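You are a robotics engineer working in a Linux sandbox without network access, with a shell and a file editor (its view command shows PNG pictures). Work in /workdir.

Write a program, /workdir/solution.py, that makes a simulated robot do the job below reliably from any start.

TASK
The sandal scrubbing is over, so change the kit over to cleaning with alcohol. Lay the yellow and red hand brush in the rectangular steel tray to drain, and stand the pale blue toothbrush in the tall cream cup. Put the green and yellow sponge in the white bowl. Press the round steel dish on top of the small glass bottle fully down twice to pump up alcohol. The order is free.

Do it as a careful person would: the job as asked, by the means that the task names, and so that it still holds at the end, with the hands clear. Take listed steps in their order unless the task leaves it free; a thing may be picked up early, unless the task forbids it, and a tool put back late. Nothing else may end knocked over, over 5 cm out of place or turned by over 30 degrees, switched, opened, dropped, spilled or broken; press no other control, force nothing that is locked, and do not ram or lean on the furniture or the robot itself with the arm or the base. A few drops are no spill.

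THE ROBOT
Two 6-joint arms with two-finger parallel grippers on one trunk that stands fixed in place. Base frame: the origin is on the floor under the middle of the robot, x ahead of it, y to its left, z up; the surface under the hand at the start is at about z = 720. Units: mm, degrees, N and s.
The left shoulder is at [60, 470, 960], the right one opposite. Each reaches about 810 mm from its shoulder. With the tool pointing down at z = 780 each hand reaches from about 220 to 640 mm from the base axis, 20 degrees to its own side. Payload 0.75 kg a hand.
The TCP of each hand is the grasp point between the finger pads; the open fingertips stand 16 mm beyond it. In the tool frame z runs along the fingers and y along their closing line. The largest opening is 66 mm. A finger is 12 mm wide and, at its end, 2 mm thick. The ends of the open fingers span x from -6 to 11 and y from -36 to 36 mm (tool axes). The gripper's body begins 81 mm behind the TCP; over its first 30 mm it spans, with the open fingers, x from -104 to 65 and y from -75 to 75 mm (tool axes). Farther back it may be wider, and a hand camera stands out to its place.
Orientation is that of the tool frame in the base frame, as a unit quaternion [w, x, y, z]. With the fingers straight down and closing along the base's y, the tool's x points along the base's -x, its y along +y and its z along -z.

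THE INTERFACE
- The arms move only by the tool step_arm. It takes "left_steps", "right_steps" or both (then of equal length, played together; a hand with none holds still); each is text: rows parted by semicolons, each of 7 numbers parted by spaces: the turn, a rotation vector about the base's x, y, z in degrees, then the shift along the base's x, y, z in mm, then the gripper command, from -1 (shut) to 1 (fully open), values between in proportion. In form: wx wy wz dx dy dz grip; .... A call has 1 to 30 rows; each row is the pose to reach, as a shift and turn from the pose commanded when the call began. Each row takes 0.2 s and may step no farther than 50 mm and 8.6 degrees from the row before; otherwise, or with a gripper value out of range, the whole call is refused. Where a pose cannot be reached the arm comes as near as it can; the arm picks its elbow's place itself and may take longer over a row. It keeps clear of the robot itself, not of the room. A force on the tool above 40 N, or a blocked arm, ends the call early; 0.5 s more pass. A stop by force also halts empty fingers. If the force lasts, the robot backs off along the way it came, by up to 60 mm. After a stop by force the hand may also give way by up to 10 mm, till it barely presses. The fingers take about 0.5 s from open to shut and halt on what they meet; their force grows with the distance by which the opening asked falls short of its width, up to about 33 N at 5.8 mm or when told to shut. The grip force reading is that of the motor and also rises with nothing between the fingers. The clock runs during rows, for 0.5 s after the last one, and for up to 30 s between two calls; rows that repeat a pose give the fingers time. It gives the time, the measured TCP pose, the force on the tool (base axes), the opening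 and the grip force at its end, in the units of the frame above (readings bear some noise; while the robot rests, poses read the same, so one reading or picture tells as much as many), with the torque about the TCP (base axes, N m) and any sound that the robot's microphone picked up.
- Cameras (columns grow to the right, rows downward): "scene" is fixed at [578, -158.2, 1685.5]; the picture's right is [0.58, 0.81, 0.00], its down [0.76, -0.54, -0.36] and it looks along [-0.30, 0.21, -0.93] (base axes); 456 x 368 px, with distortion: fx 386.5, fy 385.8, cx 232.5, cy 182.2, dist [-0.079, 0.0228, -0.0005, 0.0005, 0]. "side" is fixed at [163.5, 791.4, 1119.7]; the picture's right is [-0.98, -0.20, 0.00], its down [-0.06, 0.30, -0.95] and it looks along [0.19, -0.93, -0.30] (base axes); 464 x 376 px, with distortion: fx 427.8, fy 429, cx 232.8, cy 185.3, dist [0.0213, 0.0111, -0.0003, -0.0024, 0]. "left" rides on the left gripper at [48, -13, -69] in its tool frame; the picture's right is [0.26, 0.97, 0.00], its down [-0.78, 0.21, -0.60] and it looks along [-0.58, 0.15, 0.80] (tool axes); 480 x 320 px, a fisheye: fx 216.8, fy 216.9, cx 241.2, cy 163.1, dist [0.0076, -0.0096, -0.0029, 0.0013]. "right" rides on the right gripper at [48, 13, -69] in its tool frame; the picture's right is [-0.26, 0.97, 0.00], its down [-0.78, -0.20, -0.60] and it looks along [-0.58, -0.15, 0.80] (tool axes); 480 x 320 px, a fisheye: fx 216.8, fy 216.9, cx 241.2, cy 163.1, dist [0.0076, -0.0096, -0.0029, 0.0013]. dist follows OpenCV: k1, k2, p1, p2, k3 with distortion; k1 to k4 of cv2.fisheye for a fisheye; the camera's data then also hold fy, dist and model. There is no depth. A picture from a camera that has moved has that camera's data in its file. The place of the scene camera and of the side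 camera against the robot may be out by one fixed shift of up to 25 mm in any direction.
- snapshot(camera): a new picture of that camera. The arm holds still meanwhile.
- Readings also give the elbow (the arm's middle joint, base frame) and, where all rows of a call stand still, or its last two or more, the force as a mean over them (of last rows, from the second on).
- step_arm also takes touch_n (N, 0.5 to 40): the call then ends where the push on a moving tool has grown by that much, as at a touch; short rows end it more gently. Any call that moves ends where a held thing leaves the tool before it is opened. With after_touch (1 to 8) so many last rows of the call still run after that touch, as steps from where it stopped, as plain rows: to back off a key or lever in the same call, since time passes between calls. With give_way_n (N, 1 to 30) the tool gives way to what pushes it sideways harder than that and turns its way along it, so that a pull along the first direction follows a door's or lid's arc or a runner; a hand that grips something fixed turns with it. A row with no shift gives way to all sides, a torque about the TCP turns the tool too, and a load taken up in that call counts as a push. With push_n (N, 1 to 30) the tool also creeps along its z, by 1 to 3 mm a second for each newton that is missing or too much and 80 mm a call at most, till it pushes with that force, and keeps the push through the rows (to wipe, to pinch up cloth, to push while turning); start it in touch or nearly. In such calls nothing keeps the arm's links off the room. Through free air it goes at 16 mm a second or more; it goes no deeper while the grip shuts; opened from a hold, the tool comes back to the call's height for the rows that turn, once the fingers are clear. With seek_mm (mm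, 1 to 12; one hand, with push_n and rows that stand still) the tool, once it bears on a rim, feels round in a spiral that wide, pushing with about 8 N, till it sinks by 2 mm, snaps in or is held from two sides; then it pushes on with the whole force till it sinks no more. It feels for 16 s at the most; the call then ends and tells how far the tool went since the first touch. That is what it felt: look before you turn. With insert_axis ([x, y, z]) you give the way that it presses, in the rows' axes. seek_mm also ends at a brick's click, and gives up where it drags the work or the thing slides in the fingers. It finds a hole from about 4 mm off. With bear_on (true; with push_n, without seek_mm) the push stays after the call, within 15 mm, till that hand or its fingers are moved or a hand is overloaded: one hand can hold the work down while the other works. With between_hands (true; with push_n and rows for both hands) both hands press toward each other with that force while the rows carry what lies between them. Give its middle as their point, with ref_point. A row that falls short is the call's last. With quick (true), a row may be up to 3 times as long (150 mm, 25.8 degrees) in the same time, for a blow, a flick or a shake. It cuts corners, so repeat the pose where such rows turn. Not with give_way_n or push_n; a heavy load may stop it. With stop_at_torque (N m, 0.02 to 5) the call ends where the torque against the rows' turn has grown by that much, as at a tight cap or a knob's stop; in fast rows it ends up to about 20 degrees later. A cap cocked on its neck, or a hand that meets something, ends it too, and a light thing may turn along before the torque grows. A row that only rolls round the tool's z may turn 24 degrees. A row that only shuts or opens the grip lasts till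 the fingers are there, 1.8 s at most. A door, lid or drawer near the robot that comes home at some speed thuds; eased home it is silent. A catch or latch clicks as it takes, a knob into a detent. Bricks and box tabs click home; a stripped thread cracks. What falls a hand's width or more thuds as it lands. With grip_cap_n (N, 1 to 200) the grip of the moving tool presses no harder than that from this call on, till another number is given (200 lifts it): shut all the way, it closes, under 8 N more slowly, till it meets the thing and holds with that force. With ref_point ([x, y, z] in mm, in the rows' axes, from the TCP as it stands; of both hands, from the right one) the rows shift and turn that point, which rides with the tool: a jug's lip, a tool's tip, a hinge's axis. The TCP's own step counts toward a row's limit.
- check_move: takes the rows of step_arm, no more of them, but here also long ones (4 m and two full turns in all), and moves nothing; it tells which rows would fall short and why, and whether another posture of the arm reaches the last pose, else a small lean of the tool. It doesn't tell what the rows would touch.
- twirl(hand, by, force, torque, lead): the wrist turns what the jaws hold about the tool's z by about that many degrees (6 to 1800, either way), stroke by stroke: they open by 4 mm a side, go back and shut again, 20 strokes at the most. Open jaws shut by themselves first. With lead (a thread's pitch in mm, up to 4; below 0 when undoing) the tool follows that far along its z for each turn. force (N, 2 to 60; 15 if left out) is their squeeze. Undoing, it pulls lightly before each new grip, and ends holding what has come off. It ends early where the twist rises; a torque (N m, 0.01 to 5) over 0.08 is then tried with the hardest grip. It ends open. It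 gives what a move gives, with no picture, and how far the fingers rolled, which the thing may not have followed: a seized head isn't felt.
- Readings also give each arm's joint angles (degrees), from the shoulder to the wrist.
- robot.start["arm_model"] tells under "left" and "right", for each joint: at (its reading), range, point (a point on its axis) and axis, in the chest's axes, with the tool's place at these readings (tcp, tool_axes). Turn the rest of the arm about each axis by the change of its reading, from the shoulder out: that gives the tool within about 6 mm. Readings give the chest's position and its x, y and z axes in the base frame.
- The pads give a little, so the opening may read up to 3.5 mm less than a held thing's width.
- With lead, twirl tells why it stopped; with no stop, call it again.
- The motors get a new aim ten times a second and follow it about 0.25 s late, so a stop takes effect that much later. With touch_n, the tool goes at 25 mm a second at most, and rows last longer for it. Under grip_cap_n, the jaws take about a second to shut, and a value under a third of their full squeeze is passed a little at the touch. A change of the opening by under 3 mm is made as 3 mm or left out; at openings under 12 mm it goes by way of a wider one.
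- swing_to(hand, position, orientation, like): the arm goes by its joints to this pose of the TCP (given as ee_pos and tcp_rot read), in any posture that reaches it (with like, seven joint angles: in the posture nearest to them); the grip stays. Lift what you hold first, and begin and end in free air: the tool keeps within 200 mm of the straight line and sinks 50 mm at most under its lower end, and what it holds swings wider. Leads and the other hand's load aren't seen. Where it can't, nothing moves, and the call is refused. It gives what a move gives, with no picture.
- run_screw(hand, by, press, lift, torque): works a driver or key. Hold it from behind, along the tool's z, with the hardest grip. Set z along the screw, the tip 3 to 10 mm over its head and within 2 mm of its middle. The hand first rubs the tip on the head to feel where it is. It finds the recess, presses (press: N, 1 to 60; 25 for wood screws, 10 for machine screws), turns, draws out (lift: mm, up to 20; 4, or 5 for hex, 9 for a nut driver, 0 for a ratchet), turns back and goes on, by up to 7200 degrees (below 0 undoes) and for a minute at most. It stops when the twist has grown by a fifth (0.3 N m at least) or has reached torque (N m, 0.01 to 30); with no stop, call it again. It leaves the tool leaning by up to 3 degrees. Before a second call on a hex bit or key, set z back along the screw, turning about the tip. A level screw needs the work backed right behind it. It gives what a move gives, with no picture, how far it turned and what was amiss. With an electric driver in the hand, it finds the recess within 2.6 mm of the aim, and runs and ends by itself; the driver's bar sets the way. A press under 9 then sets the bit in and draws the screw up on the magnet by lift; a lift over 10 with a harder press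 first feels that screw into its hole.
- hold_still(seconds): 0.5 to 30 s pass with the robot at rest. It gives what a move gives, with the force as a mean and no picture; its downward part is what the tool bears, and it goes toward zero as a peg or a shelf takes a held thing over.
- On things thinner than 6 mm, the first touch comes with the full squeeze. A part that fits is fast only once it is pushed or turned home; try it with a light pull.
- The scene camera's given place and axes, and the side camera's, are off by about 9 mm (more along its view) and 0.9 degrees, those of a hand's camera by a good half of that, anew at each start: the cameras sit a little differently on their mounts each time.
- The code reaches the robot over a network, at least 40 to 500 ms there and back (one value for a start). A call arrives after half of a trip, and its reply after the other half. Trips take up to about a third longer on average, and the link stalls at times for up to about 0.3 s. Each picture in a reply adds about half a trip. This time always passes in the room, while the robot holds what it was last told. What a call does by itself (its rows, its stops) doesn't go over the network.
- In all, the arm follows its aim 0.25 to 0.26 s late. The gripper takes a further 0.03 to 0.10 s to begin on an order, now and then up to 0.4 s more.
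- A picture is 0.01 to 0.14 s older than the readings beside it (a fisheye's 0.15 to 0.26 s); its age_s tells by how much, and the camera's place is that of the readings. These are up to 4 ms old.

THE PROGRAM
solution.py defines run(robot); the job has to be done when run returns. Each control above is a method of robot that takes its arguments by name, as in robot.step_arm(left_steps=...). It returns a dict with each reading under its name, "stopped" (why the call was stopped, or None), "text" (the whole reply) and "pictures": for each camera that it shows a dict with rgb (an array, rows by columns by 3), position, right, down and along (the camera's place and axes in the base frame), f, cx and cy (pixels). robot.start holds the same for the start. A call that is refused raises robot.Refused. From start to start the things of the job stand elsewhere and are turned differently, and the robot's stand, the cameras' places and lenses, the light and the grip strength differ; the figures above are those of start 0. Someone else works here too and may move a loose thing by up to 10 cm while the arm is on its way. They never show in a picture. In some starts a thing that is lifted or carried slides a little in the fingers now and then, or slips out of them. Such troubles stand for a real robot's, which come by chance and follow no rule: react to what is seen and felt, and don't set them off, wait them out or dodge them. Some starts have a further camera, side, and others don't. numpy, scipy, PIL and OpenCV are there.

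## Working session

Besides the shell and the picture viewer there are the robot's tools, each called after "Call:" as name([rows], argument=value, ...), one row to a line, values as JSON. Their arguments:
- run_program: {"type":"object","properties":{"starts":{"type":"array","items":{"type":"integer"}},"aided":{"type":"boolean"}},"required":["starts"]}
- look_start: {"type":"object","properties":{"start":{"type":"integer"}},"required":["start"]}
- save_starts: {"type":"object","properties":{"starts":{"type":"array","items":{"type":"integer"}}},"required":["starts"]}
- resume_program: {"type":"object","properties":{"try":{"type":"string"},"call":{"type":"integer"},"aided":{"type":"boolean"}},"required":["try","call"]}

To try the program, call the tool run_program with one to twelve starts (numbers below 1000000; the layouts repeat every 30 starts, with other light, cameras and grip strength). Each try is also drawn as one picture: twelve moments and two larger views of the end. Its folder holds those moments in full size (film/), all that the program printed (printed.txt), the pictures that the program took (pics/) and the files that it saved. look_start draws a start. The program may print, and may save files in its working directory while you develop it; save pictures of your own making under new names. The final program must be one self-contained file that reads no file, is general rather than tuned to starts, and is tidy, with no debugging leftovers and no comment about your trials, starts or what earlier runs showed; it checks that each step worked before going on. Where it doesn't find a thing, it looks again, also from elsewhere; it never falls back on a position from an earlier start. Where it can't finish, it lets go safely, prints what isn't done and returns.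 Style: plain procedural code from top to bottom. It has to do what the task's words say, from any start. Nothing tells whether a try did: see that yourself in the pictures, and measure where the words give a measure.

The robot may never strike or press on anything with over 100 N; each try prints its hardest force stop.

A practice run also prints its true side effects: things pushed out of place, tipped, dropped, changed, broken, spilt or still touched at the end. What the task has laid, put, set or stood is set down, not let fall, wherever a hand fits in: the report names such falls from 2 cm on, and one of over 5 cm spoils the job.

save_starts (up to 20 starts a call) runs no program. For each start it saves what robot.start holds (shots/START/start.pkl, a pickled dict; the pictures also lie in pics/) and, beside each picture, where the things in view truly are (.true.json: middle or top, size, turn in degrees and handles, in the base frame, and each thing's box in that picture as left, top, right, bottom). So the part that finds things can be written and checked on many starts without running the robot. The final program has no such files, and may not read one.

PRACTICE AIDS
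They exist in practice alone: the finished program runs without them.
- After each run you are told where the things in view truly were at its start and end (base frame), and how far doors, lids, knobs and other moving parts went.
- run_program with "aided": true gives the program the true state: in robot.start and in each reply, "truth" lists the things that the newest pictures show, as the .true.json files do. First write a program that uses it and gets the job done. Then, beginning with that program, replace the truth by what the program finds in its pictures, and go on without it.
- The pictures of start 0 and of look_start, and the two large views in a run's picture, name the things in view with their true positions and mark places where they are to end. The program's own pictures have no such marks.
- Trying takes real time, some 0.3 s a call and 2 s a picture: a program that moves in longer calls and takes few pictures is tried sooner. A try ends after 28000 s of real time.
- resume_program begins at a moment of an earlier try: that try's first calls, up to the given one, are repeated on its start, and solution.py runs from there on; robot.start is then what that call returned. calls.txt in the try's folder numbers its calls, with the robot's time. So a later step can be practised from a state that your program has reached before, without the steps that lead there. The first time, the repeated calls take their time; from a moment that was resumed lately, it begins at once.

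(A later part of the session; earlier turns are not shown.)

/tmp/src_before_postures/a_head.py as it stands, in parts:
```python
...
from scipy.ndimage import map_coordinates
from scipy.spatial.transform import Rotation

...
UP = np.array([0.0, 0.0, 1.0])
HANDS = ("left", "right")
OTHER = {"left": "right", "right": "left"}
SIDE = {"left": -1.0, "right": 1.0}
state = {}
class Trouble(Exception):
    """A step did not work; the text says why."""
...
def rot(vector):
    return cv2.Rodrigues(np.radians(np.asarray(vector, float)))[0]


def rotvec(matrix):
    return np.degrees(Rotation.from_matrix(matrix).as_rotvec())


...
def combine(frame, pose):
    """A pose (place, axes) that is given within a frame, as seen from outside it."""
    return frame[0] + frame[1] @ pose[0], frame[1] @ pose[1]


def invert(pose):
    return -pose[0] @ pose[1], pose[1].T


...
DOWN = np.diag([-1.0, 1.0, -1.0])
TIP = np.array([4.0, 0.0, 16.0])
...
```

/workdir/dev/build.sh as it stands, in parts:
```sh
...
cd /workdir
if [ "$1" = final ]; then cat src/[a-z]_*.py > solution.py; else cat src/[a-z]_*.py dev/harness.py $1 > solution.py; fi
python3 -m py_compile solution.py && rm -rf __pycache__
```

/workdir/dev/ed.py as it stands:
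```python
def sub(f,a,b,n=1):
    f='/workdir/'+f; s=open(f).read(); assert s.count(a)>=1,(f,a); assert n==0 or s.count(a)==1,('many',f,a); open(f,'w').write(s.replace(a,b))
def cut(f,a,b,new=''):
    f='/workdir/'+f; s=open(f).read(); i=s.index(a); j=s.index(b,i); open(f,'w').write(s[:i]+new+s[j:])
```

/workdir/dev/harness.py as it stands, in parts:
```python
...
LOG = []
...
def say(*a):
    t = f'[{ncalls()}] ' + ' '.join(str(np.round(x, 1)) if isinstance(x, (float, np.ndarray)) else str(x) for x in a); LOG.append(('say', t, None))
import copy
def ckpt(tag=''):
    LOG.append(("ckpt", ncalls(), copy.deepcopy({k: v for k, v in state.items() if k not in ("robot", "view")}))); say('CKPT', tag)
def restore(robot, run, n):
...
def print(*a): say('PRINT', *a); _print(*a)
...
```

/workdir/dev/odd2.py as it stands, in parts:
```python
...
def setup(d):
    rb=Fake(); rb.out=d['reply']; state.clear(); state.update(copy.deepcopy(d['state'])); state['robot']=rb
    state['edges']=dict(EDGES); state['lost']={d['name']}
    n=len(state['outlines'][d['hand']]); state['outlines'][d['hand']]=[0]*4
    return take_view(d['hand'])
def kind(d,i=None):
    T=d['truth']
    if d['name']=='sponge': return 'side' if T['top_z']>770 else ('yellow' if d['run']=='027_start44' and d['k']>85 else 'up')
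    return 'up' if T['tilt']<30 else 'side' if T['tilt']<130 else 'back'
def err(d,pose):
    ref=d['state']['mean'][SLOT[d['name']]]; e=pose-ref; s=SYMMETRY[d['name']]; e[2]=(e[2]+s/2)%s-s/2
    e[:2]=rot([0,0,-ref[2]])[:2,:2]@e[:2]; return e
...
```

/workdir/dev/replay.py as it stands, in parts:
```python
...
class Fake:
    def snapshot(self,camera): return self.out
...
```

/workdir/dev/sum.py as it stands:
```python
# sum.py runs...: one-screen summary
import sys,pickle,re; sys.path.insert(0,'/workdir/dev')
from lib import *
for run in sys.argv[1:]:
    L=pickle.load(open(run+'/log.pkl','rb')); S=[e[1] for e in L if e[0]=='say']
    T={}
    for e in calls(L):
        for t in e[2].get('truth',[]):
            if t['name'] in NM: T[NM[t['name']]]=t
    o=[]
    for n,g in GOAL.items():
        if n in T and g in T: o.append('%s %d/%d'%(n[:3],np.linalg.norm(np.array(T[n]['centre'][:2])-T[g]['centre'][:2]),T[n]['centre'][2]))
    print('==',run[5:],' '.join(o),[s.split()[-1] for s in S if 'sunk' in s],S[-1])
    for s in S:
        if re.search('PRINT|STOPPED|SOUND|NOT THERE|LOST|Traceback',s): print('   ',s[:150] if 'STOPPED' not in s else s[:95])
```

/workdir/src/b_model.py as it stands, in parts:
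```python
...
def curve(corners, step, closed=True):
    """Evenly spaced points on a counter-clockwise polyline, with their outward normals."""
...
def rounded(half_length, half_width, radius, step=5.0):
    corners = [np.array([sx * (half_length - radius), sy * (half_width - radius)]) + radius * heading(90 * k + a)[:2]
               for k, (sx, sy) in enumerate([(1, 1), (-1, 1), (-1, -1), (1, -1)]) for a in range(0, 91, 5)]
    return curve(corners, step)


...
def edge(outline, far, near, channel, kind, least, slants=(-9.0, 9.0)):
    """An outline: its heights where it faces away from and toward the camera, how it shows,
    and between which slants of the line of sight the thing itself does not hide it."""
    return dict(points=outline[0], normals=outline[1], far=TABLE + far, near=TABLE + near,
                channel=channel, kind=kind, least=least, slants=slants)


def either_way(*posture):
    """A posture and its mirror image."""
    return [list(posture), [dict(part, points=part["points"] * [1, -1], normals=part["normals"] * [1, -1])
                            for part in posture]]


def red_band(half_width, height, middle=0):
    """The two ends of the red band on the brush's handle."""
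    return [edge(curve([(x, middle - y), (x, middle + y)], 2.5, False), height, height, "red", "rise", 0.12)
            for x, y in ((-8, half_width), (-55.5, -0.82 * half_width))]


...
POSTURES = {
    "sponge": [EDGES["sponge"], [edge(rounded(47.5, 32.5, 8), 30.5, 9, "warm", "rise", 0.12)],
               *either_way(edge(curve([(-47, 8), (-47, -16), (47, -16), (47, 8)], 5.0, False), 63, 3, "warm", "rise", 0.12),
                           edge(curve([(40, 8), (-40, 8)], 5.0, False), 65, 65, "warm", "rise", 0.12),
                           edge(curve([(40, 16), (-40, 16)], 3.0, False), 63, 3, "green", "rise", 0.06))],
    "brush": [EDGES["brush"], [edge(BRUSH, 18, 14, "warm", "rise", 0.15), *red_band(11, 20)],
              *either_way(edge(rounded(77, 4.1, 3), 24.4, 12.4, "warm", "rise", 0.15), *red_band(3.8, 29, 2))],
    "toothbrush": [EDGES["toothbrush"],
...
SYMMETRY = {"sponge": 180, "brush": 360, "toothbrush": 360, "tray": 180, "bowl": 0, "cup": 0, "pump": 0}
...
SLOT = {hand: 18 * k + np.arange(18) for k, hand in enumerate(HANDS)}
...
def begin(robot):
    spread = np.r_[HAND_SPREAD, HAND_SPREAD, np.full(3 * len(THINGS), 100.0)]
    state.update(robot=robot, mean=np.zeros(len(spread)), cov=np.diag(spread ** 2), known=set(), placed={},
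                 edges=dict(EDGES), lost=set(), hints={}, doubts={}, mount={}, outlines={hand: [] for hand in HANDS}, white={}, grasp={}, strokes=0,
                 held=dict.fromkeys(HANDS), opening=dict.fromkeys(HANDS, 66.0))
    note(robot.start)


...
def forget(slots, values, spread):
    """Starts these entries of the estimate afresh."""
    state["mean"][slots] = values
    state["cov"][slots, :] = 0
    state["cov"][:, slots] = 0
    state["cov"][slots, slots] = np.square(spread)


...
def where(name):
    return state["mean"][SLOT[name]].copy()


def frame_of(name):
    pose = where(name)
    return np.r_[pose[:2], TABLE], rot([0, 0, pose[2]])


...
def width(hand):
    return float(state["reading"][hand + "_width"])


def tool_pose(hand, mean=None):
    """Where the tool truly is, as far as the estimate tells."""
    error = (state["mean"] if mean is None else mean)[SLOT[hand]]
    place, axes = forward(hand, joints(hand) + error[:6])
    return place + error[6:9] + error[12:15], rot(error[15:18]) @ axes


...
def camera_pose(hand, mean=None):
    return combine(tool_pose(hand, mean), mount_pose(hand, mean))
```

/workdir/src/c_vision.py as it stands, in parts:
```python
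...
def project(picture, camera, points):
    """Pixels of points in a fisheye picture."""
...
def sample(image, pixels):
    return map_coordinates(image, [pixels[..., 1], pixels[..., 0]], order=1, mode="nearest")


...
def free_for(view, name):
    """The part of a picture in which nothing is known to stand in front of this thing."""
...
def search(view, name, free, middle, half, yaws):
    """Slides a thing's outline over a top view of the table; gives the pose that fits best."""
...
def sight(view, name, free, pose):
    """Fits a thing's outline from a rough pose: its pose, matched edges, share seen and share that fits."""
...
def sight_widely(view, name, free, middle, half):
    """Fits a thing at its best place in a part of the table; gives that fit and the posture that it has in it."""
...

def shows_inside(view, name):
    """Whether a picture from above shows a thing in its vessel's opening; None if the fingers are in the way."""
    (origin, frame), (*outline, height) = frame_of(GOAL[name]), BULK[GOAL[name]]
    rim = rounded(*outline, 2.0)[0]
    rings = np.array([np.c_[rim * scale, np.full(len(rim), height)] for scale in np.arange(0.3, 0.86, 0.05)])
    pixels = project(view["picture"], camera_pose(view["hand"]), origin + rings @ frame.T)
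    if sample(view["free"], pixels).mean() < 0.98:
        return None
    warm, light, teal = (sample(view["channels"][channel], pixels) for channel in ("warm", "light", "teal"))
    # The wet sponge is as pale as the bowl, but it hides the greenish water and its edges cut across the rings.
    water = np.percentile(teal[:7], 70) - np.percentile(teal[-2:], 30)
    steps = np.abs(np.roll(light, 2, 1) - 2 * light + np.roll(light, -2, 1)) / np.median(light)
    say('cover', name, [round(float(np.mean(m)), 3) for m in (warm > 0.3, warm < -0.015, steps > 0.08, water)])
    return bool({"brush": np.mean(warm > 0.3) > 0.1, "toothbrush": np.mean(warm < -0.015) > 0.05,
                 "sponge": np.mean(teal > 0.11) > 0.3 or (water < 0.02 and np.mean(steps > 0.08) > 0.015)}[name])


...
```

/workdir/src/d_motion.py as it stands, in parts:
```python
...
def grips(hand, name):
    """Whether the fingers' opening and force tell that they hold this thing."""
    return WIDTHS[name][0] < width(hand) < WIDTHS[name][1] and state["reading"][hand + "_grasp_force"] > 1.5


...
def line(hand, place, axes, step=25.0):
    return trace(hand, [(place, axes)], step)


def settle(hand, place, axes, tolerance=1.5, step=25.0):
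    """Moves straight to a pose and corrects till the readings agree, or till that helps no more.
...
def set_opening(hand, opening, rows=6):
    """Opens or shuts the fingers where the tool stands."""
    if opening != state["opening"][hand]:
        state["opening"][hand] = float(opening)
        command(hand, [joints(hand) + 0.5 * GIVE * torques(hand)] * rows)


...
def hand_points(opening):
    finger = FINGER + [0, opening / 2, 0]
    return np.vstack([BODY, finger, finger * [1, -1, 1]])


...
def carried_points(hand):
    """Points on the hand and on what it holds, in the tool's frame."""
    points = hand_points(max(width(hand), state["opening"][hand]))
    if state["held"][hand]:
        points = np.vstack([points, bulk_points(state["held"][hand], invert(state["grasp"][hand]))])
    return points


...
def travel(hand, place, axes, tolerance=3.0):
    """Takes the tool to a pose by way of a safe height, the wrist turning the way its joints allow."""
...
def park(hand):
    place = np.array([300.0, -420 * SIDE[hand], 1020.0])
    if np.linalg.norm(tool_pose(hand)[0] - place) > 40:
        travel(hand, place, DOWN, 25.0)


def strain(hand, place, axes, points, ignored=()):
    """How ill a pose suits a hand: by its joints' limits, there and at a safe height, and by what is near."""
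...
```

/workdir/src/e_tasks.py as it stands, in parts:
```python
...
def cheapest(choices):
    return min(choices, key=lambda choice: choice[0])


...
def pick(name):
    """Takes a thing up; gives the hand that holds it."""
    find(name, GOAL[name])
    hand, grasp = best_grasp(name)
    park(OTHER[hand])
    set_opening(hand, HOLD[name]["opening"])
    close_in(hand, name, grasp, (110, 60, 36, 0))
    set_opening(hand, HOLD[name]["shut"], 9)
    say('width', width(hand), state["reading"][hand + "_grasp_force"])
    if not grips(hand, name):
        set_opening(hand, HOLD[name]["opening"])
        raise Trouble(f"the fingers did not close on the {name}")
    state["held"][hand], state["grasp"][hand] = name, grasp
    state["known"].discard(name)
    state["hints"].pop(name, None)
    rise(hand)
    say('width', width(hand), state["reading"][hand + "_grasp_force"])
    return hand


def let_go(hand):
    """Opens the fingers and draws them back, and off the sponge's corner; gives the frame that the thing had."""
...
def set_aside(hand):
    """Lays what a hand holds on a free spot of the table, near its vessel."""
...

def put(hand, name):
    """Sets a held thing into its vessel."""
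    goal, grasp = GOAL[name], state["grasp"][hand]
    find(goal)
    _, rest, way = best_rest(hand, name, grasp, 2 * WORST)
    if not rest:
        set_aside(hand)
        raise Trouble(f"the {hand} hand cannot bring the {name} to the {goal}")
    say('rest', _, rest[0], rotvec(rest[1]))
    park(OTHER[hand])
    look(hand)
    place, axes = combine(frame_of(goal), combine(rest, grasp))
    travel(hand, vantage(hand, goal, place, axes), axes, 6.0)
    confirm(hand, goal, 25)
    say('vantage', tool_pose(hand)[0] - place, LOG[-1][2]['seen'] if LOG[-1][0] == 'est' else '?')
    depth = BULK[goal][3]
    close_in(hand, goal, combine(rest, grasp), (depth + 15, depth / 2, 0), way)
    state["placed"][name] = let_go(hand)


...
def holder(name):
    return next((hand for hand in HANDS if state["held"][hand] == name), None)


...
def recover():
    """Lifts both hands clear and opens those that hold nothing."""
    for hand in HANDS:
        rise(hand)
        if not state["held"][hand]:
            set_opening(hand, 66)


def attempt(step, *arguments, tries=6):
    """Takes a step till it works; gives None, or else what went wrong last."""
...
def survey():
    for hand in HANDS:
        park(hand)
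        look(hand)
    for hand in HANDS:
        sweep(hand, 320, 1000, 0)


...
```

Call:
run_program(starts=[60,61,62,63,64,65,66,67,68,69,70,71], aided=true)

```text
start 60: the program ran to its end; ended at 317 s after 170 calls; force stops 2, the hardest at 40 N; side effects: none; picture: runs/029_start60/film.png
truly, at the start (base frame, mm): yellow hand brush middle [343.0, 243.0, 732.0], turned -127.0 degrees; steel dish for used swabs middle [471.0, 271.0, 729.0], turned -97.0 degrees; pale blue toothbrush middle [468.0, 34.0, 727.0], turned -173.0 degrees; cream brush cup middle [484.0, 137.0, 768.0], turned 28.0 degrees; sponge middle [363.0, -76.0, 736.0]; white bowl middle [490.0, -115.0, 750.0], turned 178.0 degrees; steel pump dish middle [380.0, -290.0, 815.0], slid to -0.0 (shut 0.0, open 6.0); steel pump collar middle [380.0, -290.0, 768.0], turned -90.0 degrees; glass pump bottle middle [380.0, -290.0, 760.0], turned -90.0 degrees; nail brush middle [520.0, -300.0, 737.0], turned -90.0 degrees
truly, at the end (base frame, mm): yellow hand brush middle [474.0, 296.0, 738.0], turned -96.0 degrees; steel dish for used swabs middle [471.0, 271.0, 729.0], turned -97.0 degrees; pale blue toothbrush middle [502.0, 139.0, 802.0], turned 4.0 degrees; cream brush cup middle [484.0, 137.0, 768.0], turned 28.0 degrees; sponge middle [493.0, -107.0, 769.0]; white bowl middle [490.0, -115.0, 750.0], turned 178.0 degrees; steel pump dish middle [381.0, -290.0, 815.0], slid to -0.0 (shut 0.0, open 6.0); steel pump collar middle [381.0, -290.0, 768.0], turned -91.0 degrees; glass pump bottle middle [381.0, -290.0, 760.0], turned -91.0 degrees; nail brush middle [520.0, -300.0, 737.0], turned -90.0 degrees
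truly, parts that move: steel pump dish slides from 0 (shut) to 6 (open) mm: -0 at the start, -0 to 6 on the way, -0 at the end; right box flap turns from -25 (shut) to 165 (open) degrees: -0.3 at the start, -0.3 to -0.3 on the way, -0.3 at the end

start 61: the program ran to its end; ended at 282 s after 166 calls; force stops 0; side effects: none; picture: runs/029_start61/film.png
truly, at the start (base frame, mm): yellow hand brush middle [331.0, 124.0, 732.0], turned -32.0 degrees; steel dish for used swabs middle [410.0, 310.0, 729.0], turned -144.0 degrees; pale blue toothbrush middle [323.0, -26.0, 727.0], turned -27.0 degrees; cream brush cup middle [505.0, 16.0, 768.0], turned 51.0 degrees; sponge middle [302.0, -220.0, 736.0]; white bowl middle [498.0, -184.0, 750.0], turned 93.0 degrees; steel pump dish middle [380.0, -340.0, 815.0], slid to -0.0 (shut 0.0, open 6.0); steel pump collar middle [380.0, -340.0, 768.0], turned -90.0 degrees; glass pump bottle middle [380.0, -340.0, 760.0], turned -90.0 degrees; nail brush middle [520.0, -350.0, 737.0], turned -90.0 degrees
truly, at the end (base frame, mm): yellow hand brush middle [391.0, 295.0, 738.0], turned 36.0 degrees; steel dish for used swabs middle [410.0, 310.0, 729.0], turned -144.0 degrees; pale blue toothbrush middle [512.0, 33.0, 802.0], turned 72.0 degrees; cream brush cup middle [505.0, 16.0, 768.0], turned 51.0 degrees; sponge middle [497.0, -174.0, 769.0]; white bowl middle [498.0, -184.0, 750.0], turned 93.0 degrees; steel pump dish middle [379.0, -341.0, 815.0], slid to -0.0 (shut 0.0, open 6.0); steel pump collar middle [379.0, -341.0, 768.0], turned -91.0 degrees; glass pump bottle middle [379.0, -341.0, 760.0], turned -91.0 degrees; nail brush middle [520.0, -350.0, 737.0], turned -90.0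 degrees
truly, parts that move: steel pump dish slides from 0 (shut) to 6 (open) mm: -0 at the start, -0 to 6 on the way, -0 at the end; right box flap turns from -25 (shut) to 165 (open) degrees: -0.3 at the start, -0.3 to -0.3 on the way, -0.3 at the end

start 62: the program ran to its end; ended at 281 s after 166 calls; force stops 1, the hardest at 40 N; side effects: none; picture: runs/029_start62/film.png
truly, at the start (base frame, mm): yellow hand brush middle [340.0, 130.0, 732.0], turned 0.0 degrees; steel dish for used swabs middle [310.0, 242.0, 729.0], turned 71.0 degrees; pale blue toothbrush middle [339.0, 26.0, 727.0], turned -127.0 degrees; cream brush cup middle [506.0, 192.0, 768.0], turned 55.0 degrees; sponge middle [351.0, -170.0, 736.0]; white bowl middle [478.0, -127.0, 750.0], turned 84.0 degrees; steel pump dish middle [380.0, -290.0, 815.0], slid to -0.0 (shut 0.0, open 6.0); steel pump collar middle [380.0, -290.0, 768.0], turned -90.0 degrees; glass pump bottle middle [380.0, -290.0, 760.0], turned -90.0 degrees; nail brush middle [520.0, -300.0, 737.0], turned -90.0 degrees
truly, at the end (base frame, mm): yellow hand brush middle [317.0, 264.0, 738.0], turned -109.0 degrees; steel dish for used swabs middle [310.0, 242.0, 729.0], turned 71.0 degrees; pale blue toothbrush middle [525.0, 194.0, 802.0], turned 6.0 degrees; cream brush cup middle [507.0, 192.0, 768.0], turned 55.0 degrees; sponge middle [483.0, -129.0, 768.0]; white bowl middle [478.0, -127.0, 750.0], turned 84.0 degrees; steel pump dish middle [379.0, -291.0, 815.0], slid to -0.0 (shut 0.0, open 6.0); steel pump collar middle [379.0, -291.0, 768.0], turned -91.0 degrees; glass pump bottle middle [379.0, -291.0, 760.0], turned -91.0 degrees; nail brush middle [520.0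, -300.0, 737.0], turned -90.0 degrees
truly, parts that move: steel pump dish slides from 0 (shut) to 6 (open) mm: -0 at the start, -0 to 6 on the way, -0 at the end

start 63: the program ran to its end; ended at 231 s after 118 calls; force stops 1, the hardest at 41 N; side effects: none; picture: runs/029_start63/film.png
truly, at the start (base frame, mm): yellow hand brush middle [455.0, 229.0, 732.0], turned 93.0 degrees; steel dish for used swabs middle [376.0, 393.0, 729.0], turned 86.0 degrees; pale blue toothbrush middle [376.0, 157.0, 727.0], turned 66.0 degrees; cream brush cup middle [540.0, 217.0, 768.0], turned 95.0 degrees; sponge middle [373.0, -144.0, 736.0]; white bowl middle [508.0, 16.0, 750.0], turned -34.0 degrees; steel pump dish middle [430.0, -240.0, 815.0], slid to -0.0 (shut 0.0, open 6.0); steel pump collar middle [430.0, -240.0, 768.0], turned -90.0 degrees; glass pump bottle middle [430.0, -240.0, 760.0], turned -90.0 degrees; nail brush middle [570.0, -250.0, 737.0], turned -90.0 degrees
truly, at the end (base frame, mm): yellow hand brush middle [492.0, 271.0, 732.0], turned 85.0 degrees; steel dish for used swabs middle [376.0, 393.0, 729.0], turned 86.0 degrees; pale blue toothbrush middle [376.0, 157.0, 727.0], turned 66.0 degrees; cream brush cup middle [540.0, 217.0, 768.0], turned 95.0 degrees; sponge middle [511.0, 25.0, 769.0]; white bowl middle [508.0, 16.0, 750.0], turned -34.0 degrees; steel pump dish middle [431.0, -240.0, 815.0], slid to -0.0 (shut 0.0, open 6.0); white pail lid middle [525.0, 435.0, 487.0], turned -90.0 degrees; steel pump collar middle [431.0, -240.0, 768.0], turned -91.0 degrees; black right sandal middle [766.0, 110.0, 760.0], turned 136.0 degrees; glass pump bottle middle [431.0, -240.0, 760.0], turned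 -91.0 degrees; clear measuring cup middle [751.0, 463.0, 565.0], turned -90.0 degrees; white cleaner can cap middle [751.0, 463.0, 539.0], turned 2.0 degrees; white pail middle [525.0, 435.0, 395.0], turned -90.0 degrees; short white lead middle [611.0, 600.0, 508.0]; right box flap middle [643.0, 598.0, 510.0], turned to -0.3 degrees (shut -25.0, open 165.0)
truly, parts that move: steel pump dish slides from 0 (shut) to 6 (open) mm: -0 at the start, -0 to 6 on the way, -0 at the end; right box flap turns from -25 (shut) to 165 (open) degrees: -0.3 at the start, -0.3 to -0.3 on the way, -0.3 at the end
the brush slipped out of the fingers
als() else _run)(Proxy(robot))
         ~~~~~~~~~~~~~~~~~~~~~~~~~~~~~~~~~~~~~~~~~~~~~~~~~~~^^^^^^^^^^^^^^
  File "solution.py", line 1266, in run
    undone[name] = attempt(pump if name == "pump" else stow, name)
                   ~~~~~~~^^^^^^^^^^^^^^^^^^^^^^^^^^^^^^^^^^^^^^^^
  File "solution.py", line 1242, in attempt
    return step(*arguments)
  File "solution.py", line 1172, in stow
    put(holder(name) or pick(name), name)
                        ~~~~^^^^^^
  File "solution.py", line 1081, in pick
    close_in(hand, name, grasp, (110, 60, 36, 0))
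    ~~~~~~~~^^^^^^^^^^^^^^^^^^^^^^^^^^^^^^^^^^^^^
  File "solution.py", line 977, in close_in
    say(name, height, name in LOG[-1][2]['seen'] if LOG[-1][0] == 'est' else '?', 'off', (tool_pose(hand)[0] - combine(frame_of(name), pose)[0]) @ frame_of(name)[1], width(hand))
                              ~~~~~~~~~~^^^^^^^^
KeyError: 'seen'

start 64: the program ran to its end; ended at 327 s after 174 calls; force stops 0; side effects: none; picture: runs/029_start64/film.png
truly, at the start (base frame, mm): yellow hand brush middle [305.0, 235.0, 732.0], turned 86.0 degrees; steel dish for used swabs middle [494.0, 341.0, 729.0], turned -4.0 degrees; pale blue toothbrush middle [424.0, 39.0, 727.0], turned -86.0 degrees; cream brush cup middle [502.0, 115.0, 768.0], turned 59.0 degrees; sponge middle [361.0, -107.0, 736.0]; white bowl middle [548.0, -112.0, 750.0], turned -171.0 degrees; steel pump dish middle [430.0, -240.0, 815.0], slid to -0.0 (shut 0.0, open 6.0); steel pump collar middle [430.0, -240.0, 768.0], turned -90.0 degrees; glass pump bottle middle [430.0, -240.0, 760.0], turned -90.0 degrees; nail brush middle [570.0, -250.0, 737.0], turned -90.0 degrees
truly, at the end (base frame, mm): yellow hand brush middle [516.0, 337.0, 738.0], turned 174.0 degrees; steel dish for used swabs middle [494.0, 341.0, 729.0], turned -4.0 degrees; pale blue toothbrush middle [511.0, 131.0, 802.0], turned 59.0 degrees; cream brush cup middle [502.0, 115.0, 768.0], turned 59.0 degrees; sponge middle [556.0, -113.0, 768.0]; white bowl middle [548.0, -112.0, 750.0], turned -171.0 degrees; steel pump dish middle [430.0, -240.0, 815.0], slid to -0.0 (shut 0.0, open 6.0); steel pump collar middle [430.0, -240.0, 768.0], turned -90.0 degrees; glass pump bottle middle [430.0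, -240.0, 760.0], turned -90.0 degrees; nail brush middle [570.0, -250.0, 737.0], turned -90.0 degrees
truly, parts that move: steel pump dish slides from 0 (shut) to 6 (open) mm: -0 at the start, -0 to 6 on the way, -0 at the end; right box flap turns from -25 (shut) to 165 (open) degrees: -0.3 at the start, -0.3 to -0.3 on the way, -0.3 at the end

start 65: the program ran to its end; ended at 280 s after 175 calls; force stops 1, the hardest at 40 N; side effects: none; picture: runs/029_start65/film.png
truly, at the start (base frame, mm): yellow hand brush middle [340.0, 130.0, 732.0], turned 0.0 degrees; steel dish for used swabs middle [355.0, 234.0, 729.0], turned -11.0 degrees; pale blue toothbrush middle [389.0, 34.0, 727.0], turned 2.0 degrees; cream brush cup middle [497.0, 226.0, 768.0], turned -170.0 degrees; sponge middle [319.0, -106.0, 736.0]; white bowl middle [470.0, -126.0, 750.0], turned -108.0 degrees; steel pump dish middle [380.0, -290.0, 815.0], slid to -0.0 (shut 0.0, open 6.0); steel pump collar middle [380.0, -290.0, 768.0], turned -90.0 degrees; glass pump bottle middle [380.0, -290.0, 760.0], turned -90.0 degrees; nail brush middle [520.0, -300.0, 737.0], turned -90.0 degrees
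truly, at the end (base frame, mm): yellow hand brush middle [331.0, 239.0, 738.0], turned -11.0 degrees; steel dish for used swabs middle [355.0, 234.0, 729.0], turned -11.0 degrees; pale blue toothbrush middle [516.0, 230.0, 802.0], turned -1.0 degrees; cream brush cup middle [497.0, 226.0, 768.0], turned -170.0 degrees; sponge middle [473.0, -134.0, 769.0]; white bowl middle [470.0, -126.0, 750.0], turned -108.0 degrees; steel pump dish middle [380.0, -290.0, 815.0], slid to -0.0 (shut 0.0, open 6.0); steel pump collar middle [380.0, -290.0, 768.0], turned -91.0 degrees; glass pump bottle middle [380.0, -290.0, 760.0], turned -91.0 degrees; nail brush middle [520.0, -300.0, 737.0], turned -90.0 degrees
truly, parts that move: steel pump dish slides from 0 (shut) to 6 (open) mm: -0 at the start, -0 to 6 on the way, -0 at the end
the toothbrush is not where it was

start 66: the program ran to its end; ended at 304 s after 162 calls; force stops 2, the hardest at 40 N; side effects: none; picture: runs/029_start66/film.png
truly, at the start (base frame, mm): yellow hand brush middle [332.0, 44.0, 732.0], turned 165.0 degrees; steel dish for used swabs middle [366.0, 394.0, 729.0], turned -40.0 degrees; pale blue toothbrush middle [376.0, 234.0, 727.0], turned 21.0 degrees; cream brush cup middle [494.0, 85.0, 768.0], turned -93.0 degrees; sponge middle [292.0, -172.0, 736.0]; white bowl middle [487.0, -108.0, 750.0], turned 4.0 degrees; steel pump dish middle [380.0, -240.0, 815.0], slid to -0.0 (shut 0.0, open 6.0); steel pump collar middle [380.0, -240.0, 768.0], turned -90.0 degrees; glass pump bottle middle [380.0, -240.0, 760.0], turned -90.0 degrees; nail brush middle [520.0, -250.0, 737.0], turned -90.0 degrees
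truly, at the end (base frame, mm): yellow hand brush middle [347.0, 412.0, 738.0], turned -41.0 degrees; steel dish for used swabs middle [366.0, 394.0, 729.0], turned -40.0 degrees; pale blue toothbrush middle [513.0, 88.0, 802.0], turned 2.0 degrees; cream brush cup middle [494.0, 85.0, 768.0], turned -93.0 degrees; sponge middle [495.0, -109.0, 769.0]; white bowl middle [487.0, -108.0, 750.0], turned 4.0 degrees; steel pump dish middle [380.0, -240.0, 815.0], slid to -0.0 (shut 0.0, open 6.0); steel pump collar middle [380.0, -240.0, 768.0], turned -90.0 degrees; glass pump bottle middle [380.0, -240.0, 760.0], turned -90.0 degrees; nail brush middle [520.0, -250.0, 737.0], turned -90.0 degrees
truly, parts that move: steel pump dish slides from 0 (shut) to 6 (open) mm: -0 at the start, -0 to 6 on the way, -0 at the end; right box flap turns from -25 (shut) to 165 (open) degrees: -0.3 at the start, -0.3 to -0.3 on the way, -0.3 at the end

start 67: the program ran to its end; ended at 296 s after 169 calls; force stops 0; side effects: none; picture: runs/029_start67/film.png
truly, at the start (base frame, mm): yellow hand brush middle [314.0, 162.0, 732.0], turned -144.0 degrees; steel dish for used swabs middle [295.0, 334.0, 729.0], turned -2.0 degrees; pale blue toothbrush middle [372.0, 72.0, 727.0], turned 7.0 degrees; cream brush cup middle [504.0, 201.0, 768.0], turned -122.0 degrees; sponge middle [323.0, -130.0, 736.0]; white bowl middle [461.0, -82.0, 750.0], turned 94.0 degrees; steel pump dish middle [380.0, -290.0, 815.0], slid to -0.0 (shut 0.0, open 6.0); steel pump collar middle [380.0, -290.0, 768.0], turned -90.0 degrees; glass pump bottle middle [380.0, -290.0, 760.0], turned -90.0 degrees
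truly, at the end (base frame, mm): yellow hand brush middle [319.0, 333.0, 738.0], turned 178.0 degrees; steel dish for used swabs middle [295.0, 334.0, 729.0], turned -2.0 degrees; pale blue toothbrush middle [523.0, 201.0, 802.0], turned -3.0 degrees; cream brush cup middle [504.0, 201.0, 768.0], turned -122.0 degrees; sponge middle [471.0, -78.0, 770.0]; white bowl middle [461.0, -82.0, 750.0], turned 94.0 degrees; steel pump dish middle [379.0, -290.0, 815.0], slid to -0.0 (shut 0.0, open 6.0); steel pump collar middle [379.0, -290.0, 768.0], turned -90.0 degrees; glass pump bottle middle [379.0, -290.0, 760.0], turned -90.0 degrees; nail brush middle [520.0, -300.0, 737.0], turned -90.0 degrees
truly, parts that move: steel pump dish slides from 0 (shut) to 6 (open) mm: -0 at the start, -0 to 6 on the way, -0 at the end; right box flap turns from -25 (shut) to 165 (open) degrees: -0.3 at the start, -0.3 to -0.3 on the way, -0.3 at the end

start 68: the program ran to its end; ended at 311 s after 171 calls; force stops 0; side effects: none; picture: runs/029_start68/film.png
truly, at the start (base frame, mm): yellow hand brush middle [335.0, 189.0, 732.0], turned 20.0 degrees; steel dish for used swabs middle [328.0, 327.0, 729.0], turned 51.0 degrees; pale blue toothbrush middle [357.0, -11.0, 727.0], turned 172.0 degrees; cream brush cup middle [499.0, 133.0, 768.0], turned 131.0 degrees; sponge middle [296.0, -102.0, 736.0]; white bowl middle [507.0, -150.0, 750.0], turned -93.0 degrees; steel pump dish middle [380.0, -290.0, 815.0], slid to -0.0 (shut 0.0, open 6.0); steel pump collar middle [380.0, -290.0, 768.0], turned -90.0 degrees; glass pump bottle middle [380.0, -290.0, 760.0], turned -90.0 degrees; nail brush middle [520.0, -300.0, 737.0], turned -90.0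 degrees
truly, at the end (base frame, mm): yellow hand brush middle [313.0, 307.0, 738.0], turned 51.0 degrees; steel dish for used swabs middle [328.0, 327.0, 729.0], turned 51.0 degrees; pale blue toothbrush middle [495.0, 114.0, 802.0], turned -96.0 degrees; cream brush cup middle [499.0, 132.0, 768.0], turned 131.0 degrees; sponge middle [514.0, -150.0, 768.0]; white bowl middle [507.0, -150.0, 750.0], turned -93.0 degrees; steel pump dish middle [379.0, -290.0, 815.0], slid to -0.0 (shut 0.0, open 6.0); steel pump collar middle [379.0, -290.0, 768.0], turned -90.0 degrees; glass pump bottle middle [379.0, -290.0, 760.0], turned -90.0 degrees; nail brush middle [520.0, -300.0, 737.0], turned -90.0 degrees
truly, parts that move: steel pump dish slides from 0 (shut) to 6 (open) mm: -0 at the start, -0 to 6 on the way, -0 at the end

start 69: the program ran to its end; ended at 211 s after 109 calls; force stops 0; side effects: none; picture: runs/029_start69/film.png
truly, at the start (base frame, mm): yellow hand brush middle [309.0, 168.0, 732.0], turned 44.0 degrees; steel dish for used swabs middle [300.0, 358.0, 729.0], turned -130.0 degrees; pale blue toothbrush middle [307.0, -44.0, 727.0], turned -2.0 degrees; cream brush cup middle [487.0, 117.0, 768.0], turned 107.0 degrees; sponge middle [303.0, -192.0, 736.0]; white bowl middle [475.0, -59.0, 750.0], turned -106.0 degrees; steel pump dish middle [380.0, -290.0, 815.0], slid to -0.0 (shut 0.0, open 6.0); steel pump collar middle [380.0, -290.0, 768.0], turned -90.0 degrees; glass pump bottle middle [380.0, -290.0, 760.0], turned -90.0 degrees; black right sandal middle [716.0, 60.0, 760.0], turned 136.0 degrees
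truly, at the end (base frame, mm): yellow hand brush middle [349.0, 90.0, 732.0], turned 51.0 degrees; steel dish for used swabs middle [300.0, 358.0, 729.0], turned -130.0 degrees; pale blue toothbrush middle [307.0, -44.0, 727.0], turned -2.0 degrees; cream brush cup middle [487.0, 117.0, 768.0], turned 107.0 degrees; sponge middle [468.0, -57.0, 768.0]; white bowl middle [475.0, -59.0, 750.0], turned -106.0 degrees; steel pump dish middle [381.0, -290.0, 815.0], slid to -0.0 (shut 0.0, open 6.0); steel pump collar middle [381.0, -290.0, 768.0], turned -90.0 degrees; glass pump bottle middle [381.0, -290.0, 760.0], turned -90.0 degrees; black right sandal middle [716.0, 60.0, 760.0], turned 136.0 degrees; nail brush middle [520.0, -300.0, 737.0], turned -90.0 degrees
truly, parts that move: steel pump dish slides from 0 (shut) to 6 (open) mm: -0 at the start, -0 to 6 on the way, -0 at the end
the brush is not where it was
als() else _run)(Proxy(robot))
         ~~~~~~~~~~~~~~~~~~~~~~~~~~~~~~~~~~~~~~~~~~~~~~~~~~~^^^^^^^^^^^^^^
  File "solution.py", line 1266, in run
    undone[name] = attempt(pump if name == "pump" else stow, name)
                   ~~~~~~~^^^^^^^^^^^^^^^^^^^^^^^^^^^^^^^^^^^^^^^^
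  File "solution.py", line 1242, in attempt
    return step(*arguments)
  File "solution.py", line 1172, in stow
    put(holder(name) or pick(name), name)
                        ~~~~^^^^^^
  File "solution.py", line 1081, in pick
    close_in(hand, name, grasp, (110, 60, 36, 0))
    ~~~~~~~~^^^^^^^^^^^^^^^^^^^^^^^^^^^^^^^^^^^^^
  File "solution.py", line 977, in close_in
    say(name, height, name in LOG[-1][2]['seen'] if LOG[-1][0] == 'est' else '?', 'off', (tool_pose(hand)[0] - combine(frame_of(name), pose)[0]) @ frame_of(name)[1], width(hand))
                              ~~~~~~~~~~^^^^^^^^
KeyError: 'seen'

start 70: the program ran to its end; ended at 327 s after 178 calls; force stops 2, the hardest at 40 N; side effects: none; picture: runs/029_start70/film.png
truly, at the start (base frame, mm): yellow hand brush middle [261.0, 106.0, 732.0], turned 86.0 degrees; steel dish for used swabs middle [316.0, 250.0, 729.0], turned -179.0 degrees; pale blue toothbrush middle [326.0, 5.0, 727.0], turned -94.0 degrees; cream brush cup middle [463.0, 174.0, 768.0], turned -136.0 degrees; sponge middle [283.0, -219.0, 736.0]; white bowl middle [452.0, -87.0, 750.0], turned -95.0 degrees; steel pump dish middle [380.0, -340.0, 815.0], slid to -0.0 (shut 0.0, open 6.0); steel pump collar middle [380.0, -340.0, 768.0], turned -90.0 degrees; glass pump bottle middle [380.0, -340.0, 760.0], turned -90.0 degrees
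truly, at the end (base frame, mm): yellow hand brush middle [295.0, 246.0, 738.0], turned -1.0 degrees; steel dish for used swabs middle [316.0, 250.0, 729.0], turned -179.0 degrees; pale blue toothbrush middle [482.0, 172.0, 802.0], turned -3.0 degrees; cream brush cup middle [463.0, 174.0, 768.0], turned -136.0 degrees; sponge middle [450.0, -78.0, 769.0]; white bowl middle [452.0, -87.0, 750.0], turned -95.0 degrees; steel pump dish middle [381.0, -340.0, 815.0], slid to -0.0 (shut 0.0, open 6.0); steel pump collar middle [381.0, -340.0, 768.0], turned -91.0 degrees; glass pump bottle middle [381.0, -340.0, 760.0], turned -91.0 degrees; nail brush middle [520.0, -350.0, 737.0], turned -90.0 degrees
truly, parts that move: steel pump dish slides from 0 (shut) to 6 (open) mm: -0 at the start, -0 to 6 on the way, -0 at the end

start 71: the program ran to its end; ended at 286 s after 165 calls; force stops 0; side effects: none; picture: runs/029_start71/film.png
truly, at the start (base frame, mm): yellow hand brush middle [322.0, 62.0, 732.0], turned 7.0 degrees; steel dish for used swabs middle [429.0, 233.0, 729.0], turned 174.0 degrees; pale blue toothbrush middle [318.0, 0.0, 727.0], turned -3.0 degrees; cream brush cup middle [506.0, 12.0, 768.0], turned -18.0 degrees; sponge middle [315.0, -61.0, 736.0]; white bowl middle [502.0, -228.0, 750.0], turned 8.0 degrees; steel pump dish middle [380.0, -340.0, 815.0], slid to -0.0 (shut 0.0, open 6.0); steel pump collar middle [380.0, -340.0, 768.0], turned -90.0 degrees; glass pump bottle middle [380.0, -340.0, 760.0], turned -90.0 degrees
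truly, at the end (base frame, mm): yellow hand brush middle [451.0, 231.0, 738.0], turned 173.0 degrees; steel dish for used swabs middle [429.0, 233.0, 729.0], turned 173.0 degrees; pale blue toothbrush middle [524.0, 6.0, 802.0], turned -18.0 degrees; cream brush cup middle [506.0, 12.0, 768.0], turned -18.0 degrees; sponge middle [501.0, -220.0, 768.0]; white bowl middle [502.0, -228.0, 750.0], turned 8.0 degrees; steel pump dish middle [380.0, -340.0, 815.0], slid to -0.0 (shut 0.0, open 6.0); steel pump collar middle [380.0, -340.0, 768.0], turned -90.0 degrees; glass pump bottle middle [380.0, -340.0, 760.0], turned -90.0 degrees; nail brush middle [520.0, -350.0, 737.0], turned -90.0 degrees
truly, parts that move: steel pump dish slides from 0 (shut) to 6 (open) mm: -0 at the start, -0 to 6 on the way, -0 at the end; right box flap turns from -25 (shut) to 165 (open) degrees: -0.3 at the start, -0.3 to -0.3 on the way, -0.3 at the end
```

```bash
cd /workdir && python3 - <<'E'
import sys; sys.path.insert(0,'dev')
from ed import *
sub('src/e_tasks.py',"say(name, height, name in LOG[-1][2]['seen'] if LOG[-1][0] == 'est' else '?', 'off'","say(name, height, saw(), 'off'")
sub('src/e_tasks.py',"LOG[-1][2]['seen'] if LOG[-1][0] == 'est' else '?')","saw())")
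sub('dev/harness.py',"import copy\n","import copy\ndef saw(): return ''.join(n[:2] for n in sorted(LOG[-1][2].get('seen', '-'))) if LOG[-1][0] == 'est' else '?'\n")
E
dev/build.sh; cat > dev/odd7.py <<'E'
import sys; sys.path.insert(0,'/workdir/dev')
from odd2 import *
R={}
for i,d in enumerate(D):
    if d['name']!='brush' or kind(d)=='side': continue
    v=setup(d); n='brush'; free=free_for(v,n); ref=where(n); state['edges'][n]=POSTURES[n][1]
    f=max((sight(v,n,free,p) for p in (ref,search(v,n,free,ref[:2],(50,50),np.arange(0,SYMMETRY[n],4.0)))),key=lambda f:f[2]*f[3]**2)
    forget(SLOT[n],f[0],[3,3,3]); o,F=frame_of(n)
    P=np.array([[x,y,18] for x in range(10,66,3) for y in range(-6,7,2)],float); px=project(v['picture'],camera_pose(v['hand']),o+P@F.T)
    w=sample(v['channels']['warm'],px)[sample(free,px)>0]
    R.setdefault((kind(d),d['h']),[]).append(f"{np.median(w):.2f}" if len(w) else '-')
for k in sorted(R): print(k,*R[k])
E
python3 dev/odd7.py; python3 dev/sum.py runs/029* | grep -v STOPPED | cut -c1-150
```

```text
('back', '0') 0.07 0.12 0.05 0.04 0.05 0.13 0.20 0.17 0.15 0.12 0.05
('back', '110') 0.18 0.25 0.16 0.14 0.17 0.26 0.24 0.25 0.23 0.23 0.14
('back', '36') 0.10 0.19 0.10 0.08 0.11 0.21 0.22 0.21 0.21 0.18 0.08
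('back', '60') 0.13 0.23 0.11 0.12 0.14 0.23 0.23 0.21 0.21 0.20 0.11
('back', 'far') 0.23 0.17 0.16 0.16 0.17 0.17 0.16 0.17 0.16 0.27 0.25
('up', '0') 0.60 0.53 0.51 0.76 0.70 0.58 0.81
('up', '110') 0.72 0.69 0.66 0.61 0.52 0.70 0.74
('up', '36') 0.67 0.59 0.60 0.71 0.67 0.66 0.81
('up', '60') 0.71 0.64 0.64 0.75 0.55 0.78 0.82
('up', 'far') 0.72 0.67 0.67 0.59 0.52 0.65 0.65
== 029_start60 bru 25/738 spo 8/769 too 18/802 ['6.3', '6.5'] [170] real time 536
== 029_start61 bru 24/738 spo 10/769 too 18/802 ['6.3', '6.3'] [166] real time 538
== 029_start62 bru 23/738 spo 5/768 too 18/802 ['6.5', '6.6'] [166] real time 506
== 029_start63 bru 168/732 spo 9/769 too 174/727 ['6.6', '7.0'] [118] real time 438
    [102] PRINT the brush slipped out of the fingers
    [118] Traceback (most recent call last):
  File "solution.py", line 1334, in run
    try: (experiment if 'experiment' in globals() else _run)(Proxy(ro
== 029_start64 bru 22/738 spo 8/768 too 18/802 ['5.5', '5.7'] [174] real time 544
== 029_start65 bru 24/738 spo 8/769 too 19/802 ['6.6', '6.5'] [175] real time 453
    [127] LOST {'toothbrush'}
    [127] PRINT the toothbrush is not where it was
    [144] NOT THERE [ 4.8 -2.7  8.3]
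== 029_start66 bru 26/738 spo 8/769 too 19/802 ['6.0', '6.1'] [162] real time 484
== 029_start67 bru 24/738 spo 10/770 too 19/802 ['6.3', '5.1'] [169] real time 523
== 029_start68 bru 25/738 spo 7/768 too 18/802 ['6.1', '6.4'] [171] real time 515
== 029_start69 bru 272/732 spo 7/768 too 241/727 ['5.9', '6.5'] [109] real time 391
    [93] LOST {'brush'}
    [93] PRINT the brush is not where it was
    [109] Traceback (most recent call last):
  File "solution.py", line 1334, in run
    try: (experiment if 'experiment' in globals() else _run)(Proxy(ro
== 029_start70 bru 21/738 spo 9/769 too 19/802 ['6.1', '6.6'] [178] real time 545
== 029_start71 bru 22/738 spo 8/768 too 18/802 ['6.0', '6.2'] [165] real time 505
```

```bash
cd /workdir && cat > dev/odd8.py <<'E'
import sys; sys.path.insert(0,'/workdir/dev')
from odd2 import *
R={}
for i,d in enumerate(D):
    if d['name']!='brush' or kind(d)!='side' or d['h']=='0': continue
    v=setup(d); n='brush'; free=free_for(v,n); ref=where(n)
    f,P=sight_widely(v,n,free,ref[:2],(50,50)); e=err(d,f[0]); j=[P is q for q in POSTURES[n]].index(True)
    forget(SLOT[n],f[0],[3,3,3]); o,F=frame_of(n)
    S=np.array([[[[x,s*y,22] for x in range(8,66)] for y in (9,12,15)] for s in (1,-1)],float); px=project(v['picture'],camera_pose(v['hand']),o+S@F.T)
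    l=sample(v['channels']['light'],px); r=np.abs(np.diff(l)).mean((1,2))
    print(i,d['h'],j,np.round(e,1),np.round(r,3).tolist(),d['truth'].keys() if i<70 and d['h']=='far' else '')
E
python3 dev/odd8.py
```

```text
65 far 2 [2.3 3.1 0.9] [0.006000000052154064, 0.09099999815225601] dict_keys(['name', 'centre', 'size', 'yaw', 'tilt', 'foot_top_z'])
66 110 2 [2.6 3.2 0.6] [0.006000000052154064, 0.09099999815225601] 
67 60 3 [1.7 3.5 0.8] [0.00800000037997961, 0.07900000363588333] 
68 36 2 [3.3 4.1 1.2] [0.00800000037997961, 0.08799999952316284] 
70 far 2 [2.6 5.5 0.9] [0.006000000052154064, 0.10100000351667404] 
71 110 2 [2.5 4.9 0.5] [0.007000000216066837, 0.10599999874830246] 
72 60 2 [2.2 5.4 0.5] [0.007000000216066837, 0.07000000029802322] 
73 36 3 [1.7 4.7 0.4] [0.00800000037997961, 0.07000000029802322] 
185 far 2 [ 1.2 -6.4 -0.4] [0.07000000029802322, 0.004000000189989805] 
186 110 2 [ 0.9 -6.  -0.8] [0.23100000619888306, 0.004999999888241291] 
187 60 3 [-0.3 -6.8 -0.8] [0.2639999985694885, 0.006000000052154064] 
188 36 2 [-1.2 -7.9 -1.3] [0.28200000524520874, 0.008999999612569809] 
300 far 2 [ 1.2 -9.   1.5] [0.08500000089406967, 0.004999999888241291] 
301 110 3 [ 1.9 -8.1  0.8] [0.061000000685453415, 0.004000000189989805] 
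302 60 2 [ 2.5 -8.   1. ] [0.05900000035762787, 0.004999999888241291] 
303 36 2 [16.4 -7.4  0.8] [0.06199999898672104, 0.004999999888241291] 
```

```bash
cd /workdir && cp -r src /tmp/src_before_handover && python3 - <<'E'
import sys; sys.path.insert(0,'dev')
from ed import *
cut('src/b_model.py','def red_band','BRUSH = ','''def red_band(half_width, height):
    """The two ends of the red band on the brush's handle."""
    return [edge(curve([(x, -y), (x, y)], 2.5, False), height, height, "red", "rise", 0.12)
            for x, y in ((-8, half_width), (-55.5, -0.82 * half_width))]


''')
sub('src/b_model.py','''              *either_way(edge(rounded(77, 4.1, 3), 24.4, 12.4, "warm", "rise", 0.15), *red_band(3.8, 29, 2))],''',
'''              [edge(rounded(77, 4.1, 3), 24.4, 12.4, "warm", "rise", 0.15), *red_band(3.8, 29)]],''')
sub('src/a_head.py','from scipy.spatial.transform','from scipy.spatial.distance import cdist\nfrom scipy.spatial.transform')
sub('src/c_vision.py','def shows_inside','''def brush_roll(view):
    """By how much the brush lies rolled over: its bristles are striped and dull, its back is smooth and yellow."""
    origin, frame = frame_of("brush")
    head = np.array([[[x, y, 22] for x in range(8, 66)] for y in range(-15, 16, 3)])
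    pixels = project(view["picture"], camera_pose(view["hand"]), origin + head @ frame.T)
    seen, light, warm = (sample(image, pixels) for image in (view["free"], *map(view["channels"].get, ("light", "warm"))))
    if state["edges"]["brush"] is POSTURES["brush"][-1]:
        stripes = np.abs(np.diff(light)) * seen[:, 1:]
        return 90 if stripes[-3:].sum() > stripes[:3].sum() else -90
    return 180 if np.sum(np.sign(warm - 0.38)[3:-3] * seen[3:-3]) < 0 else 0


def shows_inside''')
sub('src/e_tasks.py','''    state["known"].discard(name)
    state["hints"].pop(name, None)
''','''    state["roll"] = brush_roll(state["view"]) if name == "brush" and name in state["lost"] else 0
    state["known"].discard(name)
    state["hints"].pop(name, None)
''')
sub('src/e_tasks.py','def put(hand, name):','''def plan_meeting(giver, held):
    """The pose in which a hand best offers the brush, and the other one's grasp of the handle from the back."""
    gripper, choices = hand_points(66), [(np.inf, None, None)]
    for flip, pitch in product((0, 180), (-30, 0, 30)):
        axes = rot([0, pitch, 0]) @ rot([0, 0, flip]) @ DOWN
        grasp = (np.array([-45, 0, 3]) - axes @ TIP, axes)
        gap = cdist(grasp[0] + gripper @ axes.T, held[0] + gripper @ held[1].T).min()
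        for x, yaw, tilt, roll in product((380, 460), range(0, 360, 30), range(-90, 91, 30), range(0, 360, 30)):
            frame = (np.array([x, 0, 1000]), rot([0, 0, yaw]) @ rot([0, tilt, 0]) @ rot([roll, 0, 0]))
            poses = {giver: combine(frame, held), OTHER[giver]: combine(frame, grasp)}
            if all(SIDE[hand] * poses[hand][1][1, 2] > 0.5 for hand in HANDS):
                cost = sum(strain(hand, *poses[hand], gripper) + 10 * poses[hand][1][2, 2] for hand in HANDS)
                choices.append((cost + max(25 - gap, 0) ** 2 + 0.003 * pitch ** 2, poses[giver], grasp))
    say('meeting', cheapest(choices)[0], cheapest(choices)[1][0], cheapest(choices)[1][1][:, 2], rotvec(cheapest(choices)[2][1] @ DOWN.T))
    return cheapest(choices)[1:]


def turn_over(giver):
    """Passes the rolled brush to the other hand, which lays it down on its bristles."""
    taker, back = OTHER[giver], rot([-state["roll"], 0, 0])
    held = combine((13 * (UP - back @ UP), back), state["grasp"][giver])
    offer, grasp = plan_meeting(giver, held)
    if not offer:
        return
    travel(giver, *offer)
    place, axes = combine(combine(tool_pose(giver), invert(held)), grasp)
    travel(taker, place - 100 * axes[:, 2], axes)
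    settle(taker, place, axes, 2.0, 12)
    say('meet', tool_pose(taker)[0] - place, rotvec(tool_pose(taker)[1] @ axes.T))
    for c in ('scene', taker): state["robot"].snapshot(camera=c)
    set_opening(taker, 0, 9)
    say('taken', width(taker), width(giver))
    state["held"][taker], state["grasp"][taker] = "brush", grasp
    keeper = taker if grips(taker, "brush") else giver
    let_go(OTHER[keeper])
    state["robot"].snapshot(camera=taker)
    park(OTHER[keeper])
    set_aside(keeper)


def put(hand, name):''')
sub('src/e_tasks.py','''    put(holder(name) or pick(name), name)
''','''    hand = holder(name) or pick(name)
    if state["roll"]:
        say('ROLL', state["roll"])
        turn_over(hand)
        raise Trouble(f"the {name} was not lying on its bristles")
    put(hand, name)
''')
sub('src/b_model.py','strokes=0,','strokes=0, roll=0,')
E
cat > dev/exp14.py <<'E'
_rise = rise
DROPS = [0]
def rise(hand):
    name = state['held'][hand]
    if name and not state['roll'] and DROPS[0] > 0 and state['grasp'][hand][0][0] > -20:
        DROPS[0] -= 1; rng = np.random.default_rng(int(abs(where(name)).sum() * 10))
        p, A = tool_pose(hand); h = rng.uniform(90, 130); line(hand, p + UP * h, A)
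        ax = frame_of(name)[1][:, 0]; Bs = [rot(ax * s * rng.uniform(25, 50)) @ A for s in (-1, 1)]
        line(hand, p + UP * h, min(Bs, key=lambda B: strain(hand, p + UP * h, B, carried_points(hand))))
        state['held'][hand] = None; o = state['opening'][hand]; set_opening(hand, 66); set_opening(hand, o); state['held'][hand] = name
        state['robot'].snapshot(camera='scene'); T = [t for t in LOG[-1][2]['truth'] if t['name'] == 'yellow hand brush']
        say('PRINT DROPPED', name, [(t.get('tilt'), t['centre']) for t in T])
        if T and T[0]['tilt'] > 30: DROPS[0] = 0
    return _rise(hand)
def experiment(robot):
    begin(robot); survey(); DROPS[0] = 4
    ckpt(); attempt(stow, 'brush', tries=9); recover()
E
dev/build.sh dev/exp14.py; python3 dev/odd8.py | cut -c1-40
```

```text
65 far 2 [2.7 3.2 0.9] [0.00600000005215
66 110 2 [2.2 3.1 0.7] [0.00600000005215
67 60 2 [1.9 3.5 0.7] [0.008000000379979
68 36 2 [2.7 3.4 1.4] [0.008000000379979
70 far 2 [2.8 5.5 0.9] [0.00600000005215
71 110 2 [2.1 4.8 0.5] [0.00700000021606
72 60 2 [1.5 5.2 0.6] [0.008000000379979
73 36 2 [1.7 4.8 0.3] [0.008000000379979
185 far 2 [ 1.1 -6.4 -0.4] [0.0700000002
186 110 2 [ 1.  -6.  -0.8] [0.2280000001
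187 60 2 [ 0.2 -6.6 -0.9] [0.26600000262
188 36 2 [-1.3 -7.9 -1.3] [0.28400000929
300 far 2 [ 1.2 -9.   1.5] [0.0839999988
301 110 2 [ 1.8 -8.1  0.8] [0.0619999989
302 60 2 [ 2.4 -7.9  1. ] [0.05900000035
303 36 2 [16.4 -7.4  0.8] [0.06199999898
```

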